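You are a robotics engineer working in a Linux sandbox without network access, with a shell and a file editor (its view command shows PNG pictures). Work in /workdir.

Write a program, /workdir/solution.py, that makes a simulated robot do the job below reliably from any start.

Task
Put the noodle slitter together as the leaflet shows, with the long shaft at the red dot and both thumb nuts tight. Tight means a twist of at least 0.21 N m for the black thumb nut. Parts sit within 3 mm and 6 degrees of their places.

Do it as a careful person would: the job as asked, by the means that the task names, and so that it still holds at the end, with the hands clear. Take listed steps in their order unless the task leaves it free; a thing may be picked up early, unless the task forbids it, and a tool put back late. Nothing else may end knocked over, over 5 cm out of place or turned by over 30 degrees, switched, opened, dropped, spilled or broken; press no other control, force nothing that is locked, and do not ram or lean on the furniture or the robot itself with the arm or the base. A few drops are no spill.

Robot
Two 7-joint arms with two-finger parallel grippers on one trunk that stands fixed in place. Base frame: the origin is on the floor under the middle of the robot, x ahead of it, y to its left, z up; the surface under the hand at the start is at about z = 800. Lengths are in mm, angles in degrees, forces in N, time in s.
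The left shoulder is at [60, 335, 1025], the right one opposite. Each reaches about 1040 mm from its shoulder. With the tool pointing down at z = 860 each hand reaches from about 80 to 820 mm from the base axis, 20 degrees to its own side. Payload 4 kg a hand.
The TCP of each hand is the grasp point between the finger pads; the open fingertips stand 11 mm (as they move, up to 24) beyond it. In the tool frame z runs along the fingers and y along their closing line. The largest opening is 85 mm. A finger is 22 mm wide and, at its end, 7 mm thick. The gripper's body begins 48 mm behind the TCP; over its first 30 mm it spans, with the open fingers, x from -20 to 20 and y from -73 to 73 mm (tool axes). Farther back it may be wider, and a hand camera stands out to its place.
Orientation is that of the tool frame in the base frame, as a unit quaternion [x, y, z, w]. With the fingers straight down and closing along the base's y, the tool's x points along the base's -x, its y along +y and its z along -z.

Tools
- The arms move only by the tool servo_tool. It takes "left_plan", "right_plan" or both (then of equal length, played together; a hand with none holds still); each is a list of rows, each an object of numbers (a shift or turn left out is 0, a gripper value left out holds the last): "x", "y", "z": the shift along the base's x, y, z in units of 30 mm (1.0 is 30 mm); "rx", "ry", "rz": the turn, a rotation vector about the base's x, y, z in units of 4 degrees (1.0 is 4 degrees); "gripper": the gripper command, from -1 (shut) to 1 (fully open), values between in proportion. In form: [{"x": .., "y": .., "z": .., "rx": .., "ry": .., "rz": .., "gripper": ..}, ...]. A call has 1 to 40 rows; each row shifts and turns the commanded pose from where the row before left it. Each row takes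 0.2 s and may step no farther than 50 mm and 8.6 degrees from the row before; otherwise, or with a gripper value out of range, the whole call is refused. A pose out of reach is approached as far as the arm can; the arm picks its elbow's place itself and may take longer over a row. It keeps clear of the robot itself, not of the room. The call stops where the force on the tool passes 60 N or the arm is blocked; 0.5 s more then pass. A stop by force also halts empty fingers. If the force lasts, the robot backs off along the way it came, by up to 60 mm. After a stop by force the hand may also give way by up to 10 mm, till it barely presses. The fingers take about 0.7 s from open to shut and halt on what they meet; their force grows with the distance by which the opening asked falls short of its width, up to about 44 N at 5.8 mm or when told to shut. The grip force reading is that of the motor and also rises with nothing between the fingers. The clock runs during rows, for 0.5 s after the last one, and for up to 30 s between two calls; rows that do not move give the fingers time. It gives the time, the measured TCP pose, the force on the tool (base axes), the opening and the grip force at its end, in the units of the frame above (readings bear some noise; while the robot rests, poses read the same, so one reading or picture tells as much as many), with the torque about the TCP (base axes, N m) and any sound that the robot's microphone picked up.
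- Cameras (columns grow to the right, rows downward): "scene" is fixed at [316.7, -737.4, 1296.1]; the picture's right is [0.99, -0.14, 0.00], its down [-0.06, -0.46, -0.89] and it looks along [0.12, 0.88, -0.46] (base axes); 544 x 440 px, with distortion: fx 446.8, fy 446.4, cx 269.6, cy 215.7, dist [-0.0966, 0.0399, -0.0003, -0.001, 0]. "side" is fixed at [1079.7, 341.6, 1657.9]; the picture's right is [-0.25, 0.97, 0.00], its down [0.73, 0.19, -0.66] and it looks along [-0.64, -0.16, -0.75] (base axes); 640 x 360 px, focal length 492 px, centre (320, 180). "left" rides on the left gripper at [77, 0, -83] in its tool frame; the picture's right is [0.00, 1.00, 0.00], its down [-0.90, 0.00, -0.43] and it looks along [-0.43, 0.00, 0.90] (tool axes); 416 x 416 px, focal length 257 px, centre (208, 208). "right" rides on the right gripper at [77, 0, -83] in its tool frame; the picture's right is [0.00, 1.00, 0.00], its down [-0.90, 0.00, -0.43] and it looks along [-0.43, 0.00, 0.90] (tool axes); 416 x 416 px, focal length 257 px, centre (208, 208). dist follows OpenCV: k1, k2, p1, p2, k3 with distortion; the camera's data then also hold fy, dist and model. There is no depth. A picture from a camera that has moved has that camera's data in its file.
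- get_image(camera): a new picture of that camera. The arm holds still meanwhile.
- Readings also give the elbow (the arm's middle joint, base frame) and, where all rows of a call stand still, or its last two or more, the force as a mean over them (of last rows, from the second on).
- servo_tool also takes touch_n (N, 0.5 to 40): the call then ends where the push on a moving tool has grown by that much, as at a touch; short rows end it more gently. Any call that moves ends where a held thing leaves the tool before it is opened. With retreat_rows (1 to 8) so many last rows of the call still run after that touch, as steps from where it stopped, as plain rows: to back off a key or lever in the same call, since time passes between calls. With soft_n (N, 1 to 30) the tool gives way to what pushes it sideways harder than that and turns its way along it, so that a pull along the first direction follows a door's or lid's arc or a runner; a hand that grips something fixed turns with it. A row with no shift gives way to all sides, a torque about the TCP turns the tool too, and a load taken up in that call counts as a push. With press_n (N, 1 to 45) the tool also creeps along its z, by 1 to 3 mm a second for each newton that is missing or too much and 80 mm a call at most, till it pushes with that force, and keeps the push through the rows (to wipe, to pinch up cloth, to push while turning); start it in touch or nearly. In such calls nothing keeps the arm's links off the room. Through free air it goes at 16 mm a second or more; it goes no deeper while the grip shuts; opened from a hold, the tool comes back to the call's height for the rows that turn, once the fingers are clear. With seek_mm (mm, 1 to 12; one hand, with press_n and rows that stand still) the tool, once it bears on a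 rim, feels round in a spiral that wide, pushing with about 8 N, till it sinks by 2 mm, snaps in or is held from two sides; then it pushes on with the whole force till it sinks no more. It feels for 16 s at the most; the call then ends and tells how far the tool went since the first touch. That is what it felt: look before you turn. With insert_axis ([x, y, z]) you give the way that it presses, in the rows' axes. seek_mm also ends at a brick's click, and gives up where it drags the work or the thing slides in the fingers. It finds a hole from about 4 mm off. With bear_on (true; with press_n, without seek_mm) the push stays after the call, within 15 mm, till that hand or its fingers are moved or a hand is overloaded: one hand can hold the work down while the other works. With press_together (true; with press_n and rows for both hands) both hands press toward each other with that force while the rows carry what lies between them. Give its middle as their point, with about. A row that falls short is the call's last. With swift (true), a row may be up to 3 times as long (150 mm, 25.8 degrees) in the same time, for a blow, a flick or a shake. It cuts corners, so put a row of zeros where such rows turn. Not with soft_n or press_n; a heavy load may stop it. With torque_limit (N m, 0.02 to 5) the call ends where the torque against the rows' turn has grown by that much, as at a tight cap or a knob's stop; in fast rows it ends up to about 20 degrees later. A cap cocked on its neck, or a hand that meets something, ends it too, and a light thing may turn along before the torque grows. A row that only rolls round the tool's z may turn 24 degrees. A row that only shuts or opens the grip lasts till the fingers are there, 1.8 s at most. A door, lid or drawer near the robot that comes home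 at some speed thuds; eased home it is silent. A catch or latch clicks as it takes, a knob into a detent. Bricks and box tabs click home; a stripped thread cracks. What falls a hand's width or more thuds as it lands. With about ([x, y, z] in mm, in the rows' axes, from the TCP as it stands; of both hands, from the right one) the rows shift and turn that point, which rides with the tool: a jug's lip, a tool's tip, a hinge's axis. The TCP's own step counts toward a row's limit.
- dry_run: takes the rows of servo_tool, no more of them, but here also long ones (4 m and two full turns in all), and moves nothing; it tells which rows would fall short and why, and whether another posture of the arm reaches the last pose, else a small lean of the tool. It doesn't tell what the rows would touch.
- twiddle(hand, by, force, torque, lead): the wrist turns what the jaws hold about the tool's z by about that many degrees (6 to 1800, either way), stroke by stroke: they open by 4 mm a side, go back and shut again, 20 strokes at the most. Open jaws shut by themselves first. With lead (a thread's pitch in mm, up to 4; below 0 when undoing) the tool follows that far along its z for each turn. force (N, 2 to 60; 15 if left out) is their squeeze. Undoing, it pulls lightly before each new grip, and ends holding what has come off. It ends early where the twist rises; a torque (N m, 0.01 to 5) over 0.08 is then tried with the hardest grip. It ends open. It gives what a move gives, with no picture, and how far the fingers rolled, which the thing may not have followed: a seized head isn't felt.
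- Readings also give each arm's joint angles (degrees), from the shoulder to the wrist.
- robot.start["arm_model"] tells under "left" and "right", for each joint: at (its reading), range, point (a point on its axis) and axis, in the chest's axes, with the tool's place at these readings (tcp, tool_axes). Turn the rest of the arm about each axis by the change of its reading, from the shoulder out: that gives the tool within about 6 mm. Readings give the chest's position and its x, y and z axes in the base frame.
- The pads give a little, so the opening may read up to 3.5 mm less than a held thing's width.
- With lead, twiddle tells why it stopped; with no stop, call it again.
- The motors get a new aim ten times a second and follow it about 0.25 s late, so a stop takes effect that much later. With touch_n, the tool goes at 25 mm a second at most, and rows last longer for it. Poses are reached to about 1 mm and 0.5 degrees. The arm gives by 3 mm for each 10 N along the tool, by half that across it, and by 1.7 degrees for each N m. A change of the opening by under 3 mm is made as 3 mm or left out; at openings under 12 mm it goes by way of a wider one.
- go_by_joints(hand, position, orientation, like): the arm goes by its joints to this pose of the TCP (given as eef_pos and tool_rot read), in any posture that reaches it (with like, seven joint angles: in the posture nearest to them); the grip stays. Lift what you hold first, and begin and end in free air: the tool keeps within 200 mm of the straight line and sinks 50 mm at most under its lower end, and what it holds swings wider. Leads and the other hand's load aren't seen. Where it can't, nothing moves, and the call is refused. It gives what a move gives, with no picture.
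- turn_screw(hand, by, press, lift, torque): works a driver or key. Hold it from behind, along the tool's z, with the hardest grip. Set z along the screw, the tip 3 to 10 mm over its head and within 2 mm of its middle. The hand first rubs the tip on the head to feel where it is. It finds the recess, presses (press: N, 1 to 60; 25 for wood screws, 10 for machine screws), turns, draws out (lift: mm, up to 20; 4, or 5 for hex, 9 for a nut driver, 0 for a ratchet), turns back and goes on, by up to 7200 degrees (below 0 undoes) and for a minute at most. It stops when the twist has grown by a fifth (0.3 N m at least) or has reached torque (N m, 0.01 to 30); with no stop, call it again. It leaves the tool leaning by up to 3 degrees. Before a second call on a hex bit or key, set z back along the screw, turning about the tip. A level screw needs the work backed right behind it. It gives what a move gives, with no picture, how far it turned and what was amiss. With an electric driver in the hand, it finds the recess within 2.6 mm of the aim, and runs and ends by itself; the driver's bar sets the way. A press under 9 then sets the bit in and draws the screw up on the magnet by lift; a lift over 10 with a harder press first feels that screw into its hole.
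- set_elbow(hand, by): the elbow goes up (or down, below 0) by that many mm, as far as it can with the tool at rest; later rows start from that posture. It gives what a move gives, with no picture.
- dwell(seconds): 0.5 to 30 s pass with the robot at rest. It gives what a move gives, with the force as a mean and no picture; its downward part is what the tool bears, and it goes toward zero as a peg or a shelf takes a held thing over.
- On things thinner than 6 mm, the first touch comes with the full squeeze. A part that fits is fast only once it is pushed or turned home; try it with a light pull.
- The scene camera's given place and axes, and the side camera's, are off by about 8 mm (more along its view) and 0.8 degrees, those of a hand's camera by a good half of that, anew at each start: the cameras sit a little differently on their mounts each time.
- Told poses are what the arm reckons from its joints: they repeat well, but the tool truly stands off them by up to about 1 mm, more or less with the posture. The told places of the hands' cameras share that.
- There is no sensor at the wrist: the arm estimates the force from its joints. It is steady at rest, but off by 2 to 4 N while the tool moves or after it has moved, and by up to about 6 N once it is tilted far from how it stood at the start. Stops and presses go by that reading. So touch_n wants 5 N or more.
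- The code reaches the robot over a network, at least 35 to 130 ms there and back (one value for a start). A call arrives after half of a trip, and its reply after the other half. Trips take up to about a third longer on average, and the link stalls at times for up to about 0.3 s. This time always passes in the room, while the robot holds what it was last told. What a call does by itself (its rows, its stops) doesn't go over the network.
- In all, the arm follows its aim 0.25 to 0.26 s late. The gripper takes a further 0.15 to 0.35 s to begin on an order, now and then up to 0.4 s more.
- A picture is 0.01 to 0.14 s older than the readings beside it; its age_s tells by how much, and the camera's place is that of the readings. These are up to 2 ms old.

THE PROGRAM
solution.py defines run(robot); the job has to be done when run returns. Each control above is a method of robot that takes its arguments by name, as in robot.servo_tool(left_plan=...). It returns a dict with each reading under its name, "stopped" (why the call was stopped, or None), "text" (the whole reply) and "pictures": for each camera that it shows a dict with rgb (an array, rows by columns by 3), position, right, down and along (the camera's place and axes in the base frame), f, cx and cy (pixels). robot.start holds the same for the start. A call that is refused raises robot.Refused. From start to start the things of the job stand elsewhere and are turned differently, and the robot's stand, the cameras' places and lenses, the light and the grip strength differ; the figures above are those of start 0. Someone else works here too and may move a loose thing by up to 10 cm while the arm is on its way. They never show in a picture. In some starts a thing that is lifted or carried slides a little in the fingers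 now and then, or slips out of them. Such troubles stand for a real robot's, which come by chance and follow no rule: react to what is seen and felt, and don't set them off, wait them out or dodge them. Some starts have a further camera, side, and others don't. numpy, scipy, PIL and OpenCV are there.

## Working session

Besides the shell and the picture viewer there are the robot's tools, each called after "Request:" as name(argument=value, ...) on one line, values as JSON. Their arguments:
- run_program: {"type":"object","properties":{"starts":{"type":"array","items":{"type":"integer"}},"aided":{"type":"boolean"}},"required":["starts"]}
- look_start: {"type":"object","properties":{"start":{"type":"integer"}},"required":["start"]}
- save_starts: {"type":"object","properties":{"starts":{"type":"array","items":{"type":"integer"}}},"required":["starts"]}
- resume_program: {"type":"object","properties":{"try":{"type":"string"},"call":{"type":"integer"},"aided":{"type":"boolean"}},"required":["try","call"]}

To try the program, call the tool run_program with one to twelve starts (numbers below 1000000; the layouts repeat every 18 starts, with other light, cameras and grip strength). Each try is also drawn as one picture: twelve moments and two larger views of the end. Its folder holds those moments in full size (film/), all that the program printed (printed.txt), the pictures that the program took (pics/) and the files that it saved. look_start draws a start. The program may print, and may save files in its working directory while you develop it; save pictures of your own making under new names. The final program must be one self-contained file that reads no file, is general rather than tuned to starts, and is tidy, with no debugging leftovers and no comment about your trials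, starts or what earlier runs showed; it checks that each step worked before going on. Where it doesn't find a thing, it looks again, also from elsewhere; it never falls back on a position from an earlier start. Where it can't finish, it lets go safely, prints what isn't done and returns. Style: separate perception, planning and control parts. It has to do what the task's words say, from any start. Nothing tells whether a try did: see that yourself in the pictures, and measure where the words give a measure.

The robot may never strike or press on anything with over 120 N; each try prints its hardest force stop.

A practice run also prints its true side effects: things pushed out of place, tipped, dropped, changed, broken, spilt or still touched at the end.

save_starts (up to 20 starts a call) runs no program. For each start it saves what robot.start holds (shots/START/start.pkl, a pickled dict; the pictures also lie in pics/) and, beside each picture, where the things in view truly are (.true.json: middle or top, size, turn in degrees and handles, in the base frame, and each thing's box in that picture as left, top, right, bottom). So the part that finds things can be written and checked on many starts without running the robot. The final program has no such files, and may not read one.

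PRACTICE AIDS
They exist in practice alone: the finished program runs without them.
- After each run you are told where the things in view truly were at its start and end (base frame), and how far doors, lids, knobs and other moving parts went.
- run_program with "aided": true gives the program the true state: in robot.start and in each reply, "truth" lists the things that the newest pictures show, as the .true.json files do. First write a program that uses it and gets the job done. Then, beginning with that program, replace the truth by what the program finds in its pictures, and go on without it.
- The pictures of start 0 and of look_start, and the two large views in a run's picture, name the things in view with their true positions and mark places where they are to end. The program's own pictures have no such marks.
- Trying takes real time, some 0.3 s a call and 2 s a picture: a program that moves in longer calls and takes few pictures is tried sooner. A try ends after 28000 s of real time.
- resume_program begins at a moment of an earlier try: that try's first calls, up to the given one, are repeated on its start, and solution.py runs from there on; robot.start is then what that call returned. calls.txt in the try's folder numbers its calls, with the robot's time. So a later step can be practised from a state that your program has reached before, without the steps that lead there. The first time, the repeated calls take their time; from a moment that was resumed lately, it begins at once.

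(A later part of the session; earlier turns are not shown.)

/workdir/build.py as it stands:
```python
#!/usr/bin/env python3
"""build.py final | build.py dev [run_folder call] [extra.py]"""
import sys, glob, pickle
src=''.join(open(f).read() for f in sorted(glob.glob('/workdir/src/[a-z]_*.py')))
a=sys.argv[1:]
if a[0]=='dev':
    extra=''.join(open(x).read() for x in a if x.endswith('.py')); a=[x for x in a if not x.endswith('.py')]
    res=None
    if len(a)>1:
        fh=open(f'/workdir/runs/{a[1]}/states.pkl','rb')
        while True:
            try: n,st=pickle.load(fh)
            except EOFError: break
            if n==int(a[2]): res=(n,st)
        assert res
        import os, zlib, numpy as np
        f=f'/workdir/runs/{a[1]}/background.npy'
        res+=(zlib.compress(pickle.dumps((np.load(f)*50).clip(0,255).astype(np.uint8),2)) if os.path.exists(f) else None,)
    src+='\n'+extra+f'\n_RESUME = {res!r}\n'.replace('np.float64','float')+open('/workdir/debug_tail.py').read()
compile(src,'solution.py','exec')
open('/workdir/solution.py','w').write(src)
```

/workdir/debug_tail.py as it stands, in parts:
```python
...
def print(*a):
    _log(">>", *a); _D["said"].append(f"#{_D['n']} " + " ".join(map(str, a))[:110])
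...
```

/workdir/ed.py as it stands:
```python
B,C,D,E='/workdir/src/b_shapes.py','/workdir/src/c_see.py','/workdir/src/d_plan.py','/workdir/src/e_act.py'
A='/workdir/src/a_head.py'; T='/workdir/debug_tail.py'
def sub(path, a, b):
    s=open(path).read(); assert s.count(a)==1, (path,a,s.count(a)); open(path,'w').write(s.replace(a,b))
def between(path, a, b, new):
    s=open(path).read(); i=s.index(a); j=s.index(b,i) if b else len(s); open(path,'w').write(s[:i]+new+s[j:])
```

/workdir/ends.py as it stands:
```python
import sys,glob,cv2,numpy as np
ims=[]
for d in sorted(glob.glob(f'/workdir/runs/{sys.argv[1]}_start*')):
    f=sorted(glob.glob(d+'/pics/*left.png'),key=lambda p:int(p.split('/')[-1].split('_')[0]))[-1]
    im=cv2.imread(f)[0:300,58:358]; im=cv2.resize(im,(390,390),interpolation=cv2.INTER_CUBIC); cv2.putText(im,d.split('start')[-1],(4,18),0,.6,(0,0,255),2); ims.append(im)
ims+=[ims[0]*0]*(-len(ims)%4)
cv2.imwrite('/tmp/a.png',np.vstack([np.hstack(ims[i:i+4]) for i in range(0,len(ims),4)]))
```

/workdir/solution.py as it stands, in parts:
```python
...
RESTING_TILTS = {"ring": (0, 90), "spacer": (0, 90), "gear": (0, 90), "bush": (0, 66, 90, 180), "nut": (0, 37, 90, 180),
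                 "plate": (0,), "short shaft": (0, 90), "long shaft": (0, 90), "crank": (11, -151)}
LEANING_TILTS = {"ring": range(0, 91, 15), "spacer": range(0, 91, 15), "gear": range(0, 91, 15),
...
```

```bash
cd /workdir && python3 - <<'E'
from ed import *
sub(C,'''                 "plate": (0,), "short shaft": (0, 90), "long shaft": (0, 90), "crank": (11, -151)}''','''                 "plate": (0,), "short shaft": (0, 90), "long shaft": (0, 90), "crank": (11, -151)}''')
E
python3 build.py final && cp -r src old/src_032 && wc -l solution.py && awk 'length>120' solution.py | wc -l && (python3 -m pyflakes solution.py 2>&1 | head) ; grep -nE "open\(|pickle|truth|_log|_D\[|DEV|start[0-9]|print\(" solution.py; python3 -c "import solution; print(solution.run)"; md5sum solution.py
```

```text
2192 solution.py
0
python3.13: No module named pyflakes
2168:                print(f"Trouble with the {place.kind}: {trouble}")
2190:            print("Stopped:", trouble)
2192:    print("Not fitted: " + ", ".join(missing) if missing else "The slitter is assembled.")
<function run at 0x7fd2882177e0>
0a0d8769e1a1140008c995b4c36e3f89  solution.py
```

Request:
run_program(starts=[92,93,94,95,96,97,98,99,100,101])

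```text
start 92: the program ran to its end; ended at 1287 s after 491 calls; force stops 0; side effects: none; picture: runs/032_start92/film.png
truly, at the start (base frame, mm): slitter frame middle [431.0, 238.0, 865.0], turned -67.0 degrees; short shaft middle [563.0, 588.0, 861.0], turned -77.0 degrees; long shaft middle [573.0, 539.0, 871.0], turned -77.0 degrees; steel slitting ring middle [243.0, 433.0, 806.0], turned 151.0 degrees; blue spacer middle [616.0, 170.0, 806.0], turned -21.0 degrees; steel slitting ring middle [364.0, 582.0, 806.0], turned 84.0 degrees; blue spacer middle [453.0, 87.0, 806.0], turned -90.0 degrees; steel slitting ring middle [295.0, 592.0, 806.0], turned -85.0 degrees; blue spacer middle [271.0, 180.0, 806.0], turned 45.0 degrees; steel slitting ring middle [363.0, 670.0, 806.0], turned -12.0 degrees; blue spacer middle [283.0, -51.0, 806.0], turned 112.0 degrees; steel slitting ring middle [346.0, 442.0, 806.0], turned -69.0 degrees; blue spacer middle [376.0, 69.0, 806.0], turned 71.0 degrees; red gear middle [548.0, 37.0, 806.0], turned 147.0 degrees; red gear middle [269.0, 111.0, 806.0], turned 54.0 degrees; bearing plate middle [443.0, -68.0, 805.0], turned 76.0 degrees
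truly, at the end (base frame, mm): slitter frame middle [431.0, 238.0, 865.0], turned -66.0 degrees; short shaft middle [423.0, 256.0, 869.0], turned 141.0 degrees; long shaft middle [439.0, 219.0, 879.0], turned -156.0 degrees; steel slitting ring middle [439.0, 219.0, 844.0], turned 54.0 degrees; blue spacer middle [423.0, 256.0, 869.0], turned -87.0 degrees; steel slitting ring middle [423.0, 256.0, 856.0], turned -14.0 degrees; blue spacer middle [439.0, 220.0, 832.0], turned -80.0 degrees; steel slitting ring middle [439.0, 219.0, 869.0], turned 160.0 degrees; blue spacer middle [423.0, 256.0, 844.0], turned 23.0 degrees; steel slitting ring middle [423.0, 256.0, 881.0], turned -124.0 degrees; blue spacer middle [439.0, 219.0, 881.0], turned 105.0 degrees; steel slitting ring middle [423.0, 256.0, 832.0], turned -147.0 degrees; blue spacer middle [439.0, 219.0, 857.0], turned 48.0 degrees; red gear middle [439.0, 219.0, 893.0], turned 114.0 degrees; red gear middle [423.0, 256.0, 893.0], turned 34.0 degrees; bearing plate middle [432.0, 238.0, 907.0], turned 114.0 degrees
Trouble with the nut: the fingers missed the nut
The slitter is assembled.

start 93: the program ran to its end; ended at 1194 s after 435 calls; force stops 0; side effects: none; picture: runs/032_start93/film.png
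truly, at the start (base frame, mm): slitter frame middle [429.0, 92.0, 865.0], turned 78.0 degrees; short shaft middle [484.0, 576.0, 861.0], turned -86.0 degrees; long shaft middle [488.0, 526.0, 871.0], turned -86.0 degrees; steel slitting ring middle [606.0, 327.0, 806.0], turned -63.0 degrees; blue spacer middle [442.0, -119.0, 806.0], turned -53.0 degrees; steel slitting ring middle [399.0, 525.0, 806.0], turned -124.0 degrees; blue spacer middle [265.0, 7.0, 806.0], turned -66.0 degrees; steel slitting ring middle [244.0, 606.0, 806.0], turned 11.0 degrees; blue spacer middle [320.0, 115.0, 806.0], turned 104.0 degrees; steel slitting ring middle [387.0, 380.0, 806.0], turned 149.0 degrees; blue spacer middle [438.0, 268.0, 806.0], turned 68.0 degrees; steel slitting ring middle [578.0, 404.0, 806.0], turned -11.0 degrees; blue spacer middle [479.0, -198.0, 806.0], turned -169.0 degrees; red gear middle [582.0, 101.0, 806.0], turned 96.0 degrees; red gear middle [370.0, -160.0, 806.0], turned -48.0 degrees; bearing plate middle [580.0, -44.0, 805.0], turned -92.0 degrees
truly, at the end (base frame, mm): slitter frame middle [429.0, 92.0, 865.0], turned 78.0 degrees; short shaft middle [425.0, 72.0, 869.0], turned 111.0 degrees; long shaft middle [434.0, 112.0, 879.0], turned 168.0 degrees; steel slitting ring middle [434.0, 112.0, 844.0], turned -22.0 degrees; blue spacer middle [425.0, 72.0, 869.0], turned -110.0 degrees; steel slitting ring middle [434.0, 112.0, 869.0], turned 102.0 degrees; blue spacer middle [434.0, 112.0, 857.0], turned -111.0 degrees; steel slitting ring middle [425.0, 72.0, 881.0], turned -152.0 degrees; blue spacer middle [434.0, 112.0, 832.0], turned 66.0 degrees; steel slitting ring middle [425.0, 72.0, 832.0], turned 76.0 degrees; blue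 spacer middle [425.0, 72.0, 844.0], turned -22.0 degrees; steel slitting ring middle [425.0, 72.0, 856.0], turned -126.0 degrees; blue spacer middle [434.0, 112.0, 881.0], turned 134.0 degrees; red gear middle [425.0, 72.0, 893.0], turned 44.0 degrees; red gear middle [434.0, 112.0, 893.0], turned -79.0 degrees; bearing plate middle [430.0, 92.0, 907.0], turned -102.0 degrees
The slitter is assembled.

start 94: the program ran to its end; ended at 1529 s after 590 calls; force stops 0; side effects: none; picture: runs/032_start94/film.png
truly, at the start (base frame, mm): slitter frame middle [503.0, 239.0, 865.0], turned 8.0 degrees; short shaft middle [557.0, 500.0, 861.0], turned -83.0 degrees; long shaft middle [563.0, 451.0, 871.0], turned -83.0 degrees; steel slitting ring middle [295.0, 584.0, 806.0], turned 178.0 degrees; blue spacer middle [268.0, 79.0, 806.0], turned -147.0 degrees; steel slitting ring middle [385.0, 535.0, 806.0], turned -107.0 degrees; blue spacer middle [408.0, 41.0, 806.0], turned 42.0 degrees; steel slitting ring middle [447.0, 399.0, 806.0], turned 148.0 degrees; blue spacer middle [602.0, 44.0, 806.0], turned -88.0 degrees; steel slitting ring middle [355.0, 374.0, 806.0], turned 68.0 degrees; blue spacer middle [471.0, -210.0, 806.0], turned -171.0 degrees; steel slitting ring middle [656.0, 560.0, 806.0], turned -33.0 degrees; blue spacer middle [310.0, -171.0, 806.0], turned -42.0 degrees; red gear middle [404.0, -28.0, 806.0], turned -143.0 degrees; red gear middle [425.0, 124.0, 806.0], turned 29.0 degrees; bearing plate middle [571.0, -50.0, 805.0], turned 176.0 degrees
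truly, at the end (base frame, mm): slitter frame middle [503.0, 239.0, 865.0], turned 8.0 degrees; short shaft middle [483.0, 236.0, 869.0], turned -149.0 degrees; long shaft middle [522.0, 241.0, 879.0], turned -82.0 degrees; steel slitting ring middle [483.0, 236.0, 881.0], turned 144.0 degrees; blue spacer middle [523.0, 242.0, 857.0], turned -101.0 degrees; steel slitting ring middle [483.0, 236.0, 856.0], turned -126.0 degrees; blue spacer middle [523.0, 242.0, 832.0], turned 92.0 degrees; steel slitting ring middle [483.0, 236.0, 832.0], turned 142.0 degrees; blue spacer middle [483.0, 236.0, 844.0], turned -40.0 degrees; steel slitting ring middle [523.0, 242.0, 844.0], turned 56.0 degrees; blue spacer middle [483.0, 236.0, 869.0], turned -96.0 degrees; steel slitting ring middle [523.0, 242.0, 869.0], turned -36.0 degrees; blue spacer middle [523.0, 242.0, 881.0], turned 25.0 degrees; red gear middle [523.0, 242.0, 893.0], turned -104.0 degrees; red gear middle [483.0, 236.0, 893.0], turned 63.0 degrees; bearing plate middle [502.0, 239.0, 907.0], turned 8.0 degrees
Trouble with the plate: the plate slipped out of the fingers
Trouble with the bush: the bush slipped out of the fingers
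The slitter is assembled.

start 95: the program ran to its end; ended at 1727 s after 656 calls; force stops 0; side effects: none; picture: runs/032_start95/film.png
truly, at the start (base frame, mm): slitter frame middle [444.0, 220.0, 865.0], turned -175.0 degrees; short shaft middle [615.0, 524.0, 861.0], turned -121.0 degrees; long shaft middle [590.0, 481.0, 871.0], turned -121.0 degrees; steel slitting ring middle [650.0, 308.0, 806.0], turned 146.0 degrees; blue spacer middle [683.0, 204.0, 806.0], turned 163.0 degrees; steel slitting ring middle [347.0, 582.0, 806.0], turned -171.0 degrees; blue spacer middle [513.0, -143.0, 806.0], turned 142.0 degrees; steel slitting ring middle [539.0, 675.0, 806.0], turned -39.0 degrees; blue spacer middle [681.0, -148.0, 806.0], turned -10.0 degrees; steel slitting ring middle [397.0, 446.0, 806.0], turned -118.0 degrees; blue spacer middle [610.0, 177.0, 806.0], turned 94.0 degrees; steel slitting ring middle [807.0, 534.0, 806.0], turned -90.0 degrees; blue spacer middle [457.0, -82.0, 806.0], turned 157.0 degrees; red gear middle [383.0, 341.0, 806.0], turned -117.0 degrees; red gear middle [435.0, 29.0, 806.0], turned -46.0 degrees; bearing plate middle [558.0, 39.0, 805.0], turned -105.0 degrees
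truly, at the end (base frame, mm): slitter frame middle [444.0, 220.0, 865.0], turned -175.0 degrees; short shaft middle [464.0, 222.0, 869.0], turned 72.0 degrees; long shaft middle [424.0, 218.0, 879.0], turned -84.0 degrees; steel slitting ring middle [464.0, 222.0, 832.0], turned 151.0 degrees; blue spacer middle [464.0, 222.0, 844.0], turned -40.0 degrees; steel slitting ring middle [464.0, 222.0, 856.0], turned 148.0 degrees; blue spacer middle [464.0, 222.0, 869.0], turned -155.0 degrees; steel slitting ring middle [424.0, 218.0, 869.0], turned -67.0 degrees; blue spacer middle [424.0, 218.0, 881.0], turned 54.0 degrees; steel slitting ring middle [424.0, 218.0, 844.0], turned -135.0 degrees; blue spacer middle [424.0, 218.0, 832.0], turned 107.0 degrees; steel slitting ring middle [464.0, 222.0, 881.0], turned -59.0 degrees; blue spacer middle [424.0, 218.0, 857.0], turned -155.0 degrees; red gear middle [464.0, 222.0, 893.0], turned -118.0 degrees; red gear middle [424.0, 218.0, 893.0], turned -18.0 degrees; bearing plate middle [444.0, 220.0, 907.0], turned 5.0 degrees
Trouble with the short shaft: the short shaft slipped out of the fingers
Trouble with the spacer: the fingers missed the spacer
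Trouble with the ring: the ring slipped out of the fingers
The slitter is assembled.

start 96: the program ran to its end; ended at 1218 s after 475 calls; force stops 0; side effects: none; picture: runs/032_start96/film.png
truly, at the start (base frame, mm): slitter frame middle [547.0, 94.0, 865.0], turned -30.0 degrees; short shaft middle [646.0, 457.0, 861.0], turned -87.0 degrees; long shaft middle [649.0, 407.0, 871.0], turned -87.0 degrees; steel slitting ring middle [495.0, 523.0, 806.0], turned 49.0 degrees; blue spacer middle [507.0, -148.0, 806.0], turned 3.0 degrees; steel slitting ring middle [434.0, 320.0, 806.0], turned -7.0 degrees; blue spacer middle [460.0, -350.0, 806.0], turned 31.0 degrees; steel slitting ring middle [357.0, 416.0, 806.0], turned -27.0 degrees; blue spacer middle [363.0, -235.0, 806.0], turned -40.0 degrees; steel slitting ring middle [492.0, 433.0, 806.0], turned 76.0 degrees; blue spacer middle [521.0, 291.0, 806.0], turned -145.0 degrees; steel slitting ring middle [401.0, 156.0, 806.0], turned -90.0 degrees; blue spacer middle [408.0, -140.0, 806.0], turned 29.0 degrees; red gear middle [645.0, -155.0, 806.0], turned -54.0 degrees; red gear middle [710.0, -233.0, 806.0], turned 130.0 degrees; bearing plate middle [493.0, -54.0, 805.0], turned 9.0 degrees
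truly, at the end (base frame, mm): slitter frame middle [547.0, 94.0, 865.0], turned -30.0 degrees; short shaft middle [530.0, 104.0, 869.0], turned -177.0 degrees; long shaft middle [564.0, 84.0, 879.0], turned -119.0 degrees; steel slitting ring middle [530.0, 104.0, 881.0], turned -11.0 degrees; blue spacer middle [529.0, 104.0, 844.0], turned 16.0 degrees; steel slitting ring middle [564.0, 84.0, 844.0], turned -39.0 degrees; blue spacer middle [564.0, 84.0, 881.0], turned 77.0 degrees; steel slitting ring middle [564.0, 84.0, 869.0], turned -74.0 degrees; blue spacer middle [530.0, 104.0, 869.0], turned -10.0 degrees; steel slitting ring middle [530.0, 104.0, 856.0], turned 32.0 degrees; blue spacer middle [564.0, 84.0, 832.0], turned -173.0 degrees; steel slitting ring middle [529.0, 104.0, 832.0], turned -45.0 degrees; blue spacer middle [564.0, 84.0, 857.0], turned 60.0 degrees; red gear middle [530.0, 104.0, 893.0], turned 4.0 degrees; red gear middle [565.0, 84.0, 893.0], turned 172.0 degrees; bearing plate middle [547.0, 94.0, 907.0], turned -30.0 degrees
The slitter is assembled.

start 97: the program ran to its end; ended at 1209 s after 453 calls; force stops 0; side effects: none; picture: runs/032_start97/film.png
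truly, at the start (base frame, mm): slitter frame middle [485.0, 187.0, 865.0], turned -94.0 degrees; short shaft middle [584.0, 458.0, 861.0], turned -66.0 degrees; long shaft middle [605.0, 412.0, 871.0], turned -66.0 degrees; steel slitting ring middle [324.0, 230.0, 806.0], turned -90.0 degrees; blue spacer middle [548.0, 57.0, 806.0], turned -88.0 degrees; steel slitting ring middle [532.0, 612.0, 806.0], turned -121.0 degrees; blue spacer middle [341.0, -102.0, 806.0], turned 92.0 degrees; steel slitting ring middle [321.0, 533.0, 806.0], turned 66.0 degrees; blue spacer middle [604.0, 44.0, 806.0], turned 4.0 degrees; steel slitting ring middle [344.0, 403.0, 806.0], turned 134.0 degrees; blue spacer middle [527.0, -146.0, 806.0], turned 152.0 degrees; steel slitting ring middle [657.0, 209.0, 806.0], turned -58.0 degrees; blue spacer middle [407.0, -124.0, 806.0], turned 142.0 degrees; red gear middle [502.0, -8.0, 806.0], turned 71.0 degrees; red gear middle [474.0, -263.0, 806.0], turned 4.0 degrees; bearing plate middle [673.0, -209.0, 805.0], turned 36.0 degrees
truly, at the end (base frame, mm): slitter frame middle [485.0, 187.0, 865.0], turned -94.0 degrees; short shaft middle [487.0, 207.0, 869.0], turned -130.0 degrees; long shaft middle [483.0, 167.0, 879.0], turned 176.0 degrees; steel slitting ring middle [486.0, 207.0, 832.0], turned -169.0 degrees; blue spacer middle [483.0, 167.0, 832.0], turned -151.0 degrees; steel slitting ring middle [487.0, 207.0, 881.0], turned 115.0 degrees; blue spacer middle [487.0, 207.0, 869.0], turned 57.0 degrees; steel slitting ring middle [483.0, 166.0, 869.0], turned -56.0 degrees; blue spacer middle [487.0, 207.0, 844.0], turned -58.0 degrees; steel slitting ring middle [487.0, 207.0, 856.0], turned 24.0 degrees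; blue spacer middle [483.0, 166.0, 881.0], turned 102.0 degrees; steel slitting ring middle [483.0, 167.0, 844.0], turned -21.0 degrees; blue spacer middle [483.0, 166.0, 857.0], turned 103.0 degrees; red gear middle [486.0, 207.0, 893.0], turned 7.0 degrees; red gear middle [483.0, 166.0, 893.0], turned -27.0 degrees; bearing plate middle [485.0, 187.0, 907.0], turned -94.0 degrees
The slitter is assembled.

start 98: the program ran to its end; ended at 1368 s after 531 calls; force stops 0; side effects: none; picture: runs/032_start98/film.png
truly, at the start (base frame, mm): slitter frame middle [524.0, 104.0, 865.0], turned -145.0 degrees; short shaft middle [543.0, 532.0, 861.0], turned -101.0 degrees; long shaft middle [534.0, 483.0, 871.0], turned -101.0 degrees; steel slitting ring middle [330.0, 593.0, 806.0], turned -115.0 degrees; blue spacer middle [459.0, -25.0, 806.0], turned 88.0 degrees; steel slitting ring middle [316.0, 277.0, 806.0], turned 113.0 degrees; blue spacer middle [535.0, -296.0, 806.0], turned 90.0 degrees; steel slitting ring middle [272.0, 438.0, 806.0], turned 71.0 degrees; blue spacer middle [353.0, 140.0, 806.0], turned 71.0 degrees; steel slitting ring middle [355.0, 404.0, 806.0], turned 12.0 degrees; blue spacer middle [324.0, -133.0, 806.0], turned 166.0 degrees; steel slitting ring middle [461.0, 269.0, 806.0], turned 77.0 degrees; blue spacer middle [277.0, 152.0, 806.0], turned 26.0 degrees; red gear middle [401.0, -197.0, 806.0], turned 112.0 degrees; red gear middle [285.0, 23.0, 806.0], turned -33.0 degrees; bearing plate middle [562.0, -184.0, 805.0], turned 12.0 degrees
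truly, at the end (base frame, mm): slitter frame middle [524.0, 104.0, 865.0], turned -145.0 degrees; short shaft middle [541.0, 115.0, 869.0], turned -111.0 degrees; long shaft middle [508.0, 92.0, 879.0], turned -55.0 degrees; steel slitting ring middle [541.0, 115.0, 881.0], turned -125.0 degrees; blue spacer middle [508.0, 92.0, 832.0], turned -155.0 degrees; steel slitting ring middle [508.0, 92.0, 844.0], turned 167.0 degrees; blue spacer middle [508.0, 92.0, 881.0], turned -159.0 degrees; steel slitting ring middle [508.0, 92.0, 869.0], turned 82.0 degrees; blue spacer middle [541.0, 115.0, 844.0], turned 151.0 degrees; steel slitting ring middle [541.0, 115.0, 856.0], turned 33.0 degrees; blue spacer middle [541.0, 115.0, 869.0], turned -99.0 degrees; steel slitting ring middle [541.0, 115.0, 832.0], turned 128.0 degrees; blue spacer middle [508.0, 92.0, 857.0], turned 113.0 degrees; red gear middle [508.0, 92.0, 893.0], turned -145.0 degrees; red gear middle [541.0, 115.0, 893.0], turned 70.0 degrees; bearing plate middle [525.0, 104.0, 907.0], turned -145.0 degrees
Trouble with the plate: the plate slipped out of the fingers
The slitter is assembled.

start 99: the program ran to its end; ended at 1278 s after 485 calls; force stops 0; side effects: none; picture: runs/032_start99/film.png
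truly, at the start (base frame, mm): slitter frame middle [427.0, 204.0, 865.0], turned 89.0 degrees; short shaft middle [475.0, 518.0, 861.0], turned -81.0 degrees; long shaft middle [483.0, 469.0, 871.0], turned -81.0 degrees; steel slitting ring middle [503.0, 592.0, 806.0], turned 166.0 degrees; blue spacer middle [328.0, 110.0, 806.0], turned 171.0 degrees; steel slitting ring middle [347.0, 507.0, 806.0], turned -103.0 degrees; blue spacer middle [308.0, -107.0, 806.0], turned -6.0 degrees; steel slitting ring middle [293.0, 404.0, 806.0], turned 6.0 degrees; blue spacer middle [274.0, -178.0, 806.0], turned 139.0 degrees; steel slitting ring middle [378.0, 372.0, 806.0], turned -110.0 degrees; blue spacer middle [575.0, 217.0, 806.0], turned -22.0 degrees; steel slitting ring middle [356.0, 591.0, 806.0], turned -39.0 degrees; blue spacer middle [269.0, 121.0, 806.0], turned 94.0 degrees; red gear middle [434.0, -287.0, 806.0], turned 32.0 degrees; red gear middle [391.0, -152.0, 806.0], turned -60.0 degrees; bearing plate middle [492.0, 13.0, 805.0], turned 155.0 degrees
truly, at the end (base frame, mm): slitter frame middle [428.0, 204.0, 865.0], turned 89.0 degrees; short shaft middle [427.0, 184.0, 869.0], turned 113.0 degrees; long shaft middle [428.0, 224.0, 879.0], turned 178.0 degrees; steel slitting ring middle [428.0, 184.0, 881.0], turned 31.0 degrees; blue spacer middle [428.0, 224.0, 832.0], turned 127.0 degrees; steel slitting ring middle [428.0, 184.0, 856.0], turned 133.0 degrees; blue spacer middle [428.0, 184.0, 869.0], turned -43.0 degrees; steel slitting ring middle [428.0, 224.0, 844.0], turned -106.0 degrees; blue spacer middle [428.0, 224.0, 881.0], turned 105.0 degrees; steel slitting ring middle [427.0, 184.0, 832.0], turned 164.0 degrees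; blue spacer middle [427.0, 184.0, 844.0], turned -101.0 degrees; steel slitting ring middle [428.0, 224.0, 869.0], turned -168.0 degrees; blue spacer middle [428.0, 224.0, 857.0], turned 42.0 degrees; red gear middle [428.0, 224.0, 893.0], turned -1.0 degrees; red gear middle [427.0, 184.0, 893.0], turned -102.0 degrees; bearing plate middle [428.0, 204.0, 907.0], turned 89.0 degrees
Trouble with the ring: the ring stands 45 mm too high
The slitter is assembled.

start 100: the program ran to its end; ended at 2477 s after 913 calls; force stops 0; side effects: none; picture: runs/032_start100/film.png
truly, at the start (base frame, mm): slitter frame middle [488.0, 200.0, 865.0], turned -92.0 degrees; short shaft middle [585.0, 535.0, 861.0], turned -101.0 degrees; long shaft middle [576.0, 486.0, 871.0], turned -101.0 degrees; steel slitting ring middle [607.0, 269.0, 806.0], turned -124.0 degrees; blue spacer middle [346.0, 101.0, 806.0], turned -131.0 degrees; steel slitting ring middle [428.0, 655.0, 806.0], turned 51.0 degrees; blue spacer middle [327.0, -185.0, 806.0], turned -94.0 degrees; steel slitting ring middle [465.0, 479.0, 806.0], turned 31.0 degrees; blue spacer middle [355.0, -48.0, 806.0], turned 33.0 degrees; steel slitting ring middle [620.0, 177.0, 806.0], turned 147.0 degrees; blue spacer middle [285.0, -100.0, 806.0], turned 55.0 degrees; steel slitting ring middle [388.0, 524.0, 806.0], turned 113.0 degrees; blue spacer middle [625.0, -166.0, 806.0], turned 178.0 degrees; red gear middle [355.0, 170.0, 806.0], turned -100.0 degrees; red gear middle [440.0, 6.0, 806.0], turned -94.0 degrees; bearing plate middle [458.0, -188.0, 805.0], turned -63.0 degrees
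truly, at the end (base frame, mm): slitter frame middle [488.0, 200.0, 865.0], turned -92.0 degrees; short shaft middle [488.0, 220.0, 869.0], turned 106.0 degrees; long shaft middle [487.0, 180.0, 879.0], turned 179.0 degrees; steel slitting ring middle [487.0, 180.0, 844.0], turned 142.0 degrees; blue spacer middle [487.0, 180.0, 832.0], turned -175.0 degrees; steel slitting ring middle [488.0, 220.0, 881.0], turned -137.0 degrees; blue spacer middle [488.0, 220.0, 869.0], turned -126.0 degrees; steel slitting ring middle [488.0, 220.0, 856.0], turned -77.0 degrees; blue spacer middle [488.0, 220.0, 844.0], turned -18.0 degrees; steel slitting ring middle [488.0, 220.0, 832.0], turned 78.0 degrees; blue spacer middle [487.0, 180.0, 857.0], turned 23.0 degrees; steel slitting ring middle [487.0, 180.0, 869.0], turned -15.0 degrees; blue spacer middle [487.0, 180.0, 881.0], turned 117.0 degrees; red gear middle [488.0, 220.0, 893.0], turned -148.0 degrees; red gear middle [487.0, 180.0, 893.0], turned -137.0 degrees; bearing plate middle [488.0, 200.0, 907.0], turned -92.0 degrees
Trouble with the short shaft: the short shaft slipped out of the fingers
Trouble with the short shaft: the short shaft slipped out of the fingers
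Trouble with the short shaft: the right arm does not get there
Trouble with the short shaft: the short shaft slipped out of the fingers
Trouble with the ring: the ring slipped out of the fingers
The slitter is assembled.

start 101: the program ran to its end; ended at 2364 s after 871 calls; force stops 0; side effects: none; picture: runs/032_start101/film.png
truly, at the start (base frame, mm): slitter frame middle [550.0, 98.0, 865.0], turned -86.0 degrees; short shaft middle [599.0, 425.0, 861.0], turned -106.0 degrees; long shaft middle [585.0, 377.0, 871.0], turned -106.0 degrees; steel slitting ring middle [364.0, 456.0, 806.0], turned -107.0 degrees; blue spacer middle [437.0, 248.0, 806.0], turned 88.0 degrees; steel slitting ring middle [339.0, 228.0, 806.0], turned -83.0 degrees; blue spacer middle [312.0, -100.0, 806.0], turned 120.0 degrees; steel slitting ring middle [449.0, 336.0, 806.0], turned -167.0 degrees; blue spacer middle [550.0, -246.0, 806.0], turned -73.0 degrees; steel slitting ring middle [333.0, 533.0, 806.0], turned -167.0 degrees; blue spacer middle [378.0, -121.0, 806.0], turned 29.0 degrees; steel slitting ring middle [325.0, 367.0, 806.0], turned -79.0 degrees; blue spacer middle [371.0, 45.0, 806.0], turned -116.0 degrees; red gear middle [452.0, -8.0, 806.0], turned -168.0 degrees; red gear middle [614.0, -48.0, 806.0], turned -5.0 degrees; bearing plate middle [537.0, -149.0, 805.0], turned -9.0 degrees
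truly, at the end (base frame, mm): slitter frame middle [549.0, 98.0, 865.0], turned -86.0 degrees; short shaft middle [548.0, 119.0, 869.0], turned 124.0 degrees; long shaft middle [550.0, 79.0, 879.0], turned -176.0 degrees; steel slitting ring middle [551.0, 79.0, 869.0], turned 151.0 degrees; blue spacer middle [551.0, 78.0, 832.0], turned 30.0 degrees; steel slitting ring middle [548.0, 118.0, 832.0], turned -158.0 degrees; blue spacer middle [548.0, 119.0, 869.0], turned 94.0 degrees; steel slitting ring middle [551.0, 79.0, 844.0], turned 112.0 degrees; blue spacer middle [551.0, 79.0, 881.0], turned -99.0 degrees; steel slitting ring middle [548.0, 119.0, 881.0], turned 78.0 degrees; blue spacer middle [551.0, 79.0, 857.0], turned 3.0 degrees; steel slitting ring middle [548.0, 119.0, 856.0], turned -162.0 degrees; blue spacer middle [548.0, 119.0, 844.0], turned -162.0 degrees; red gear middle [548.0, 119.0, 893.0], turned 151.0 degrees; red gear middle [550.0, 78.0, 893.0], turned -42.0 degrees; bearing plate middle [549.0, 99.0, 907.0], turned -86.0 degrees
Trouble with the plate: the plate slipped out of the fingers
Trouble with the bush: the bush slipped out of the fingers
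Trouble with the bush: the bush slipped out of the fingers
Trouble with the bush: the bush slipped out of the fingers
Trouble with the crank: the crank slipped out of the fingers
The slitter is assembled.
```

```bash
cd /workdir && md5sum solution.py runs/032_start92/solution.py && python3 ends.py 032 && ls runs/032_start92 runs/032_start92/film && ls runs/032_start92/pics | tail -6 && for d in runs/032_start*; do echo $d $(grep -c twiddle $d/calls.txt); done
```

```text
0a0d8769e1a1140008c995b4c36e3f89  solution.py
0a0d8769e1a1140008c995b4c36e3f89  runs/032_start92/solution.py
runs/032_start92:
calls.txt
film
film.png
pics
printed.txt
solution.py

runs/032_start92/film:
00_0s.png
01_43s.png
02_73s.png
03_153s.png
04_218s.png
05_303s.png
06_377s.png
07_519s.png
08_714s.png
09_996s.png
10_1114s.png
11_1287s.png
529_left.json
529_left.png
531_left.json
531_left.png
541_left.json
541_left.png
runs/032_start100 6
runs/032_start101 6
runs/032_start92 6
runs/032_start93 6
runs/032_start94 6
runs/032_start95 6
runs/032_start96 6
runs/032_start97 6
runs/032_start98 6
runs/032_start99 7
```

View /tmp/a.png

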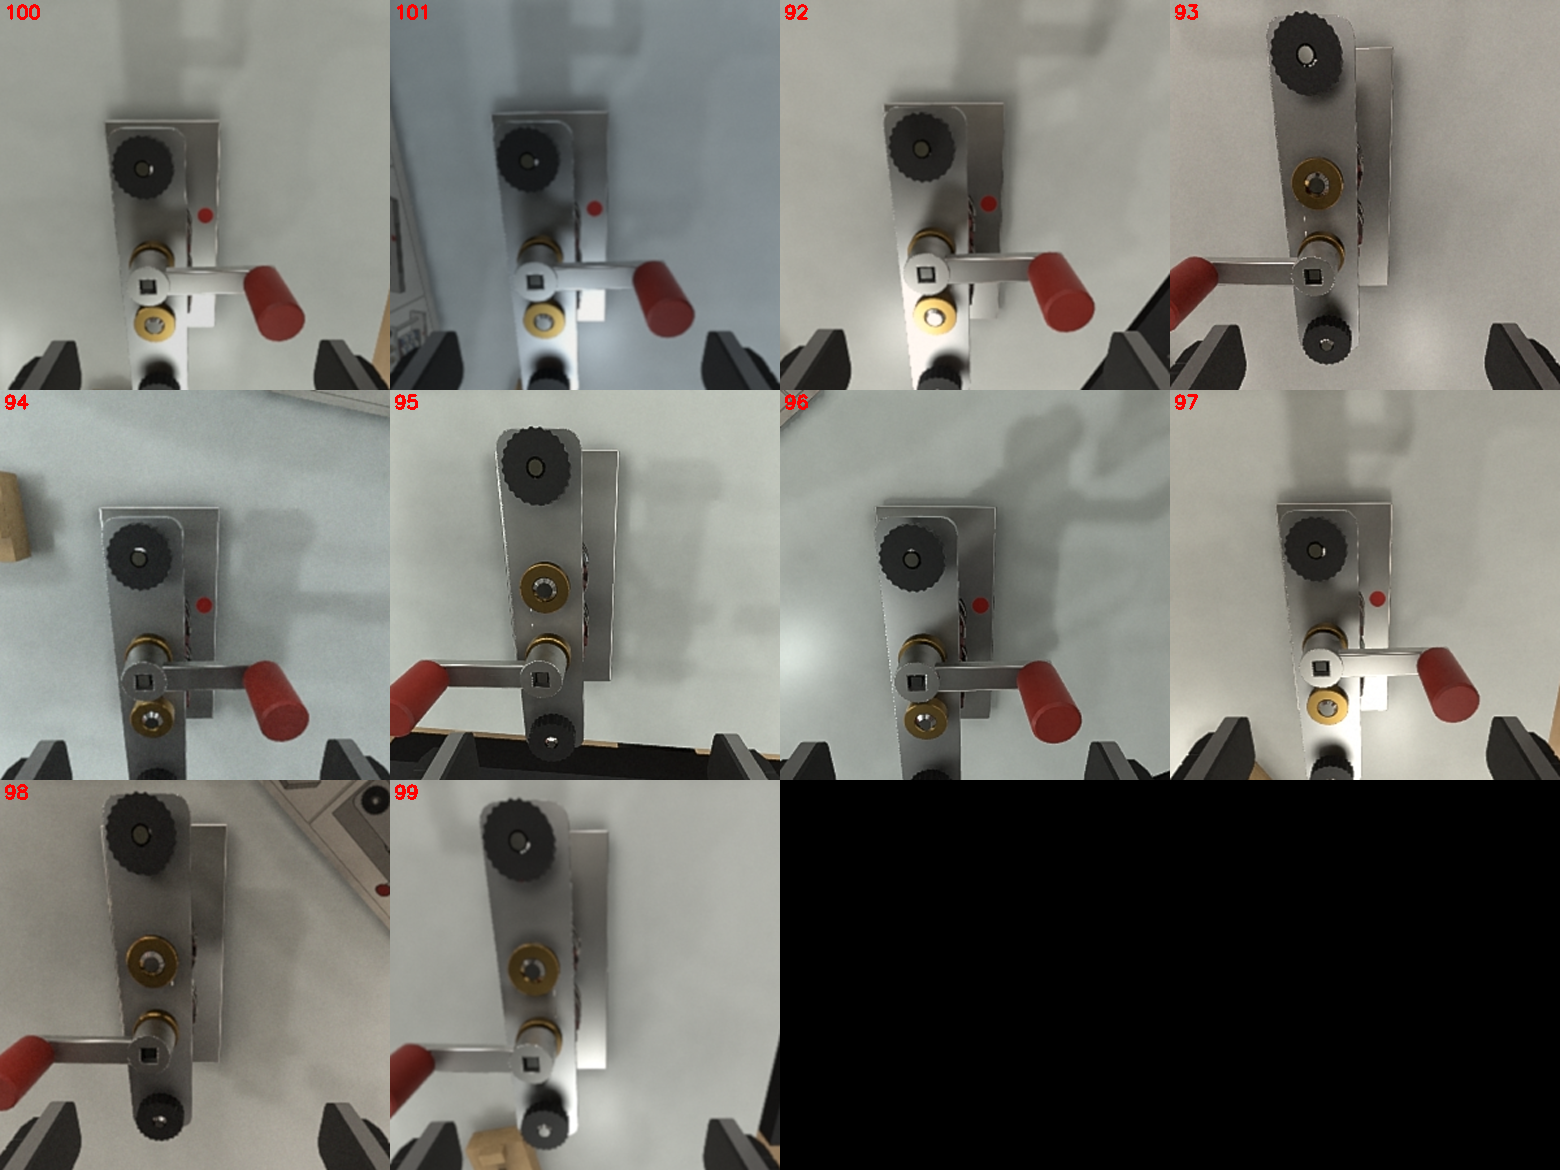

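View /workdir/runs/032_start101/film.png

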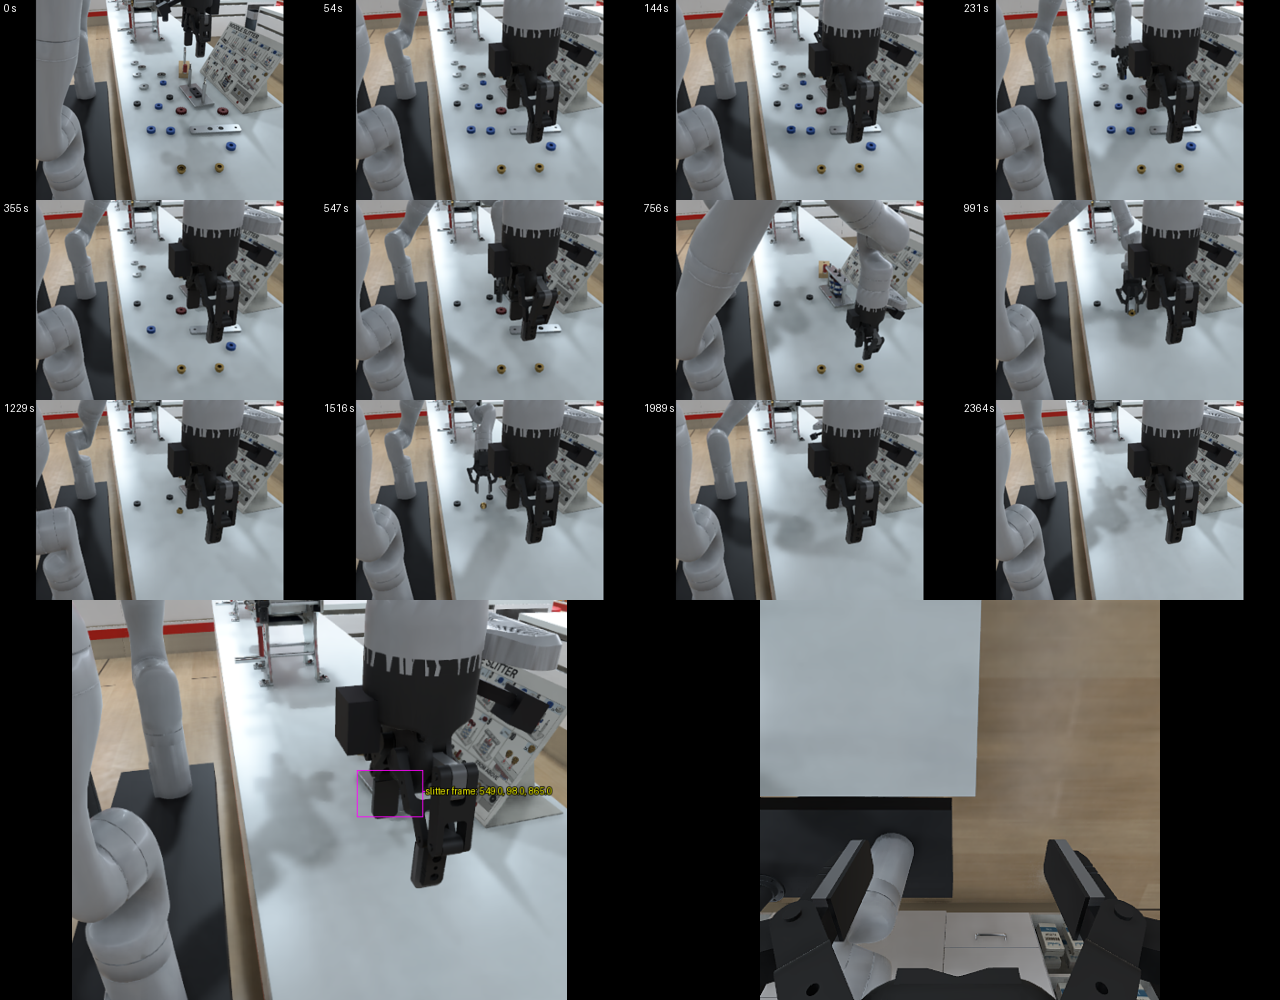

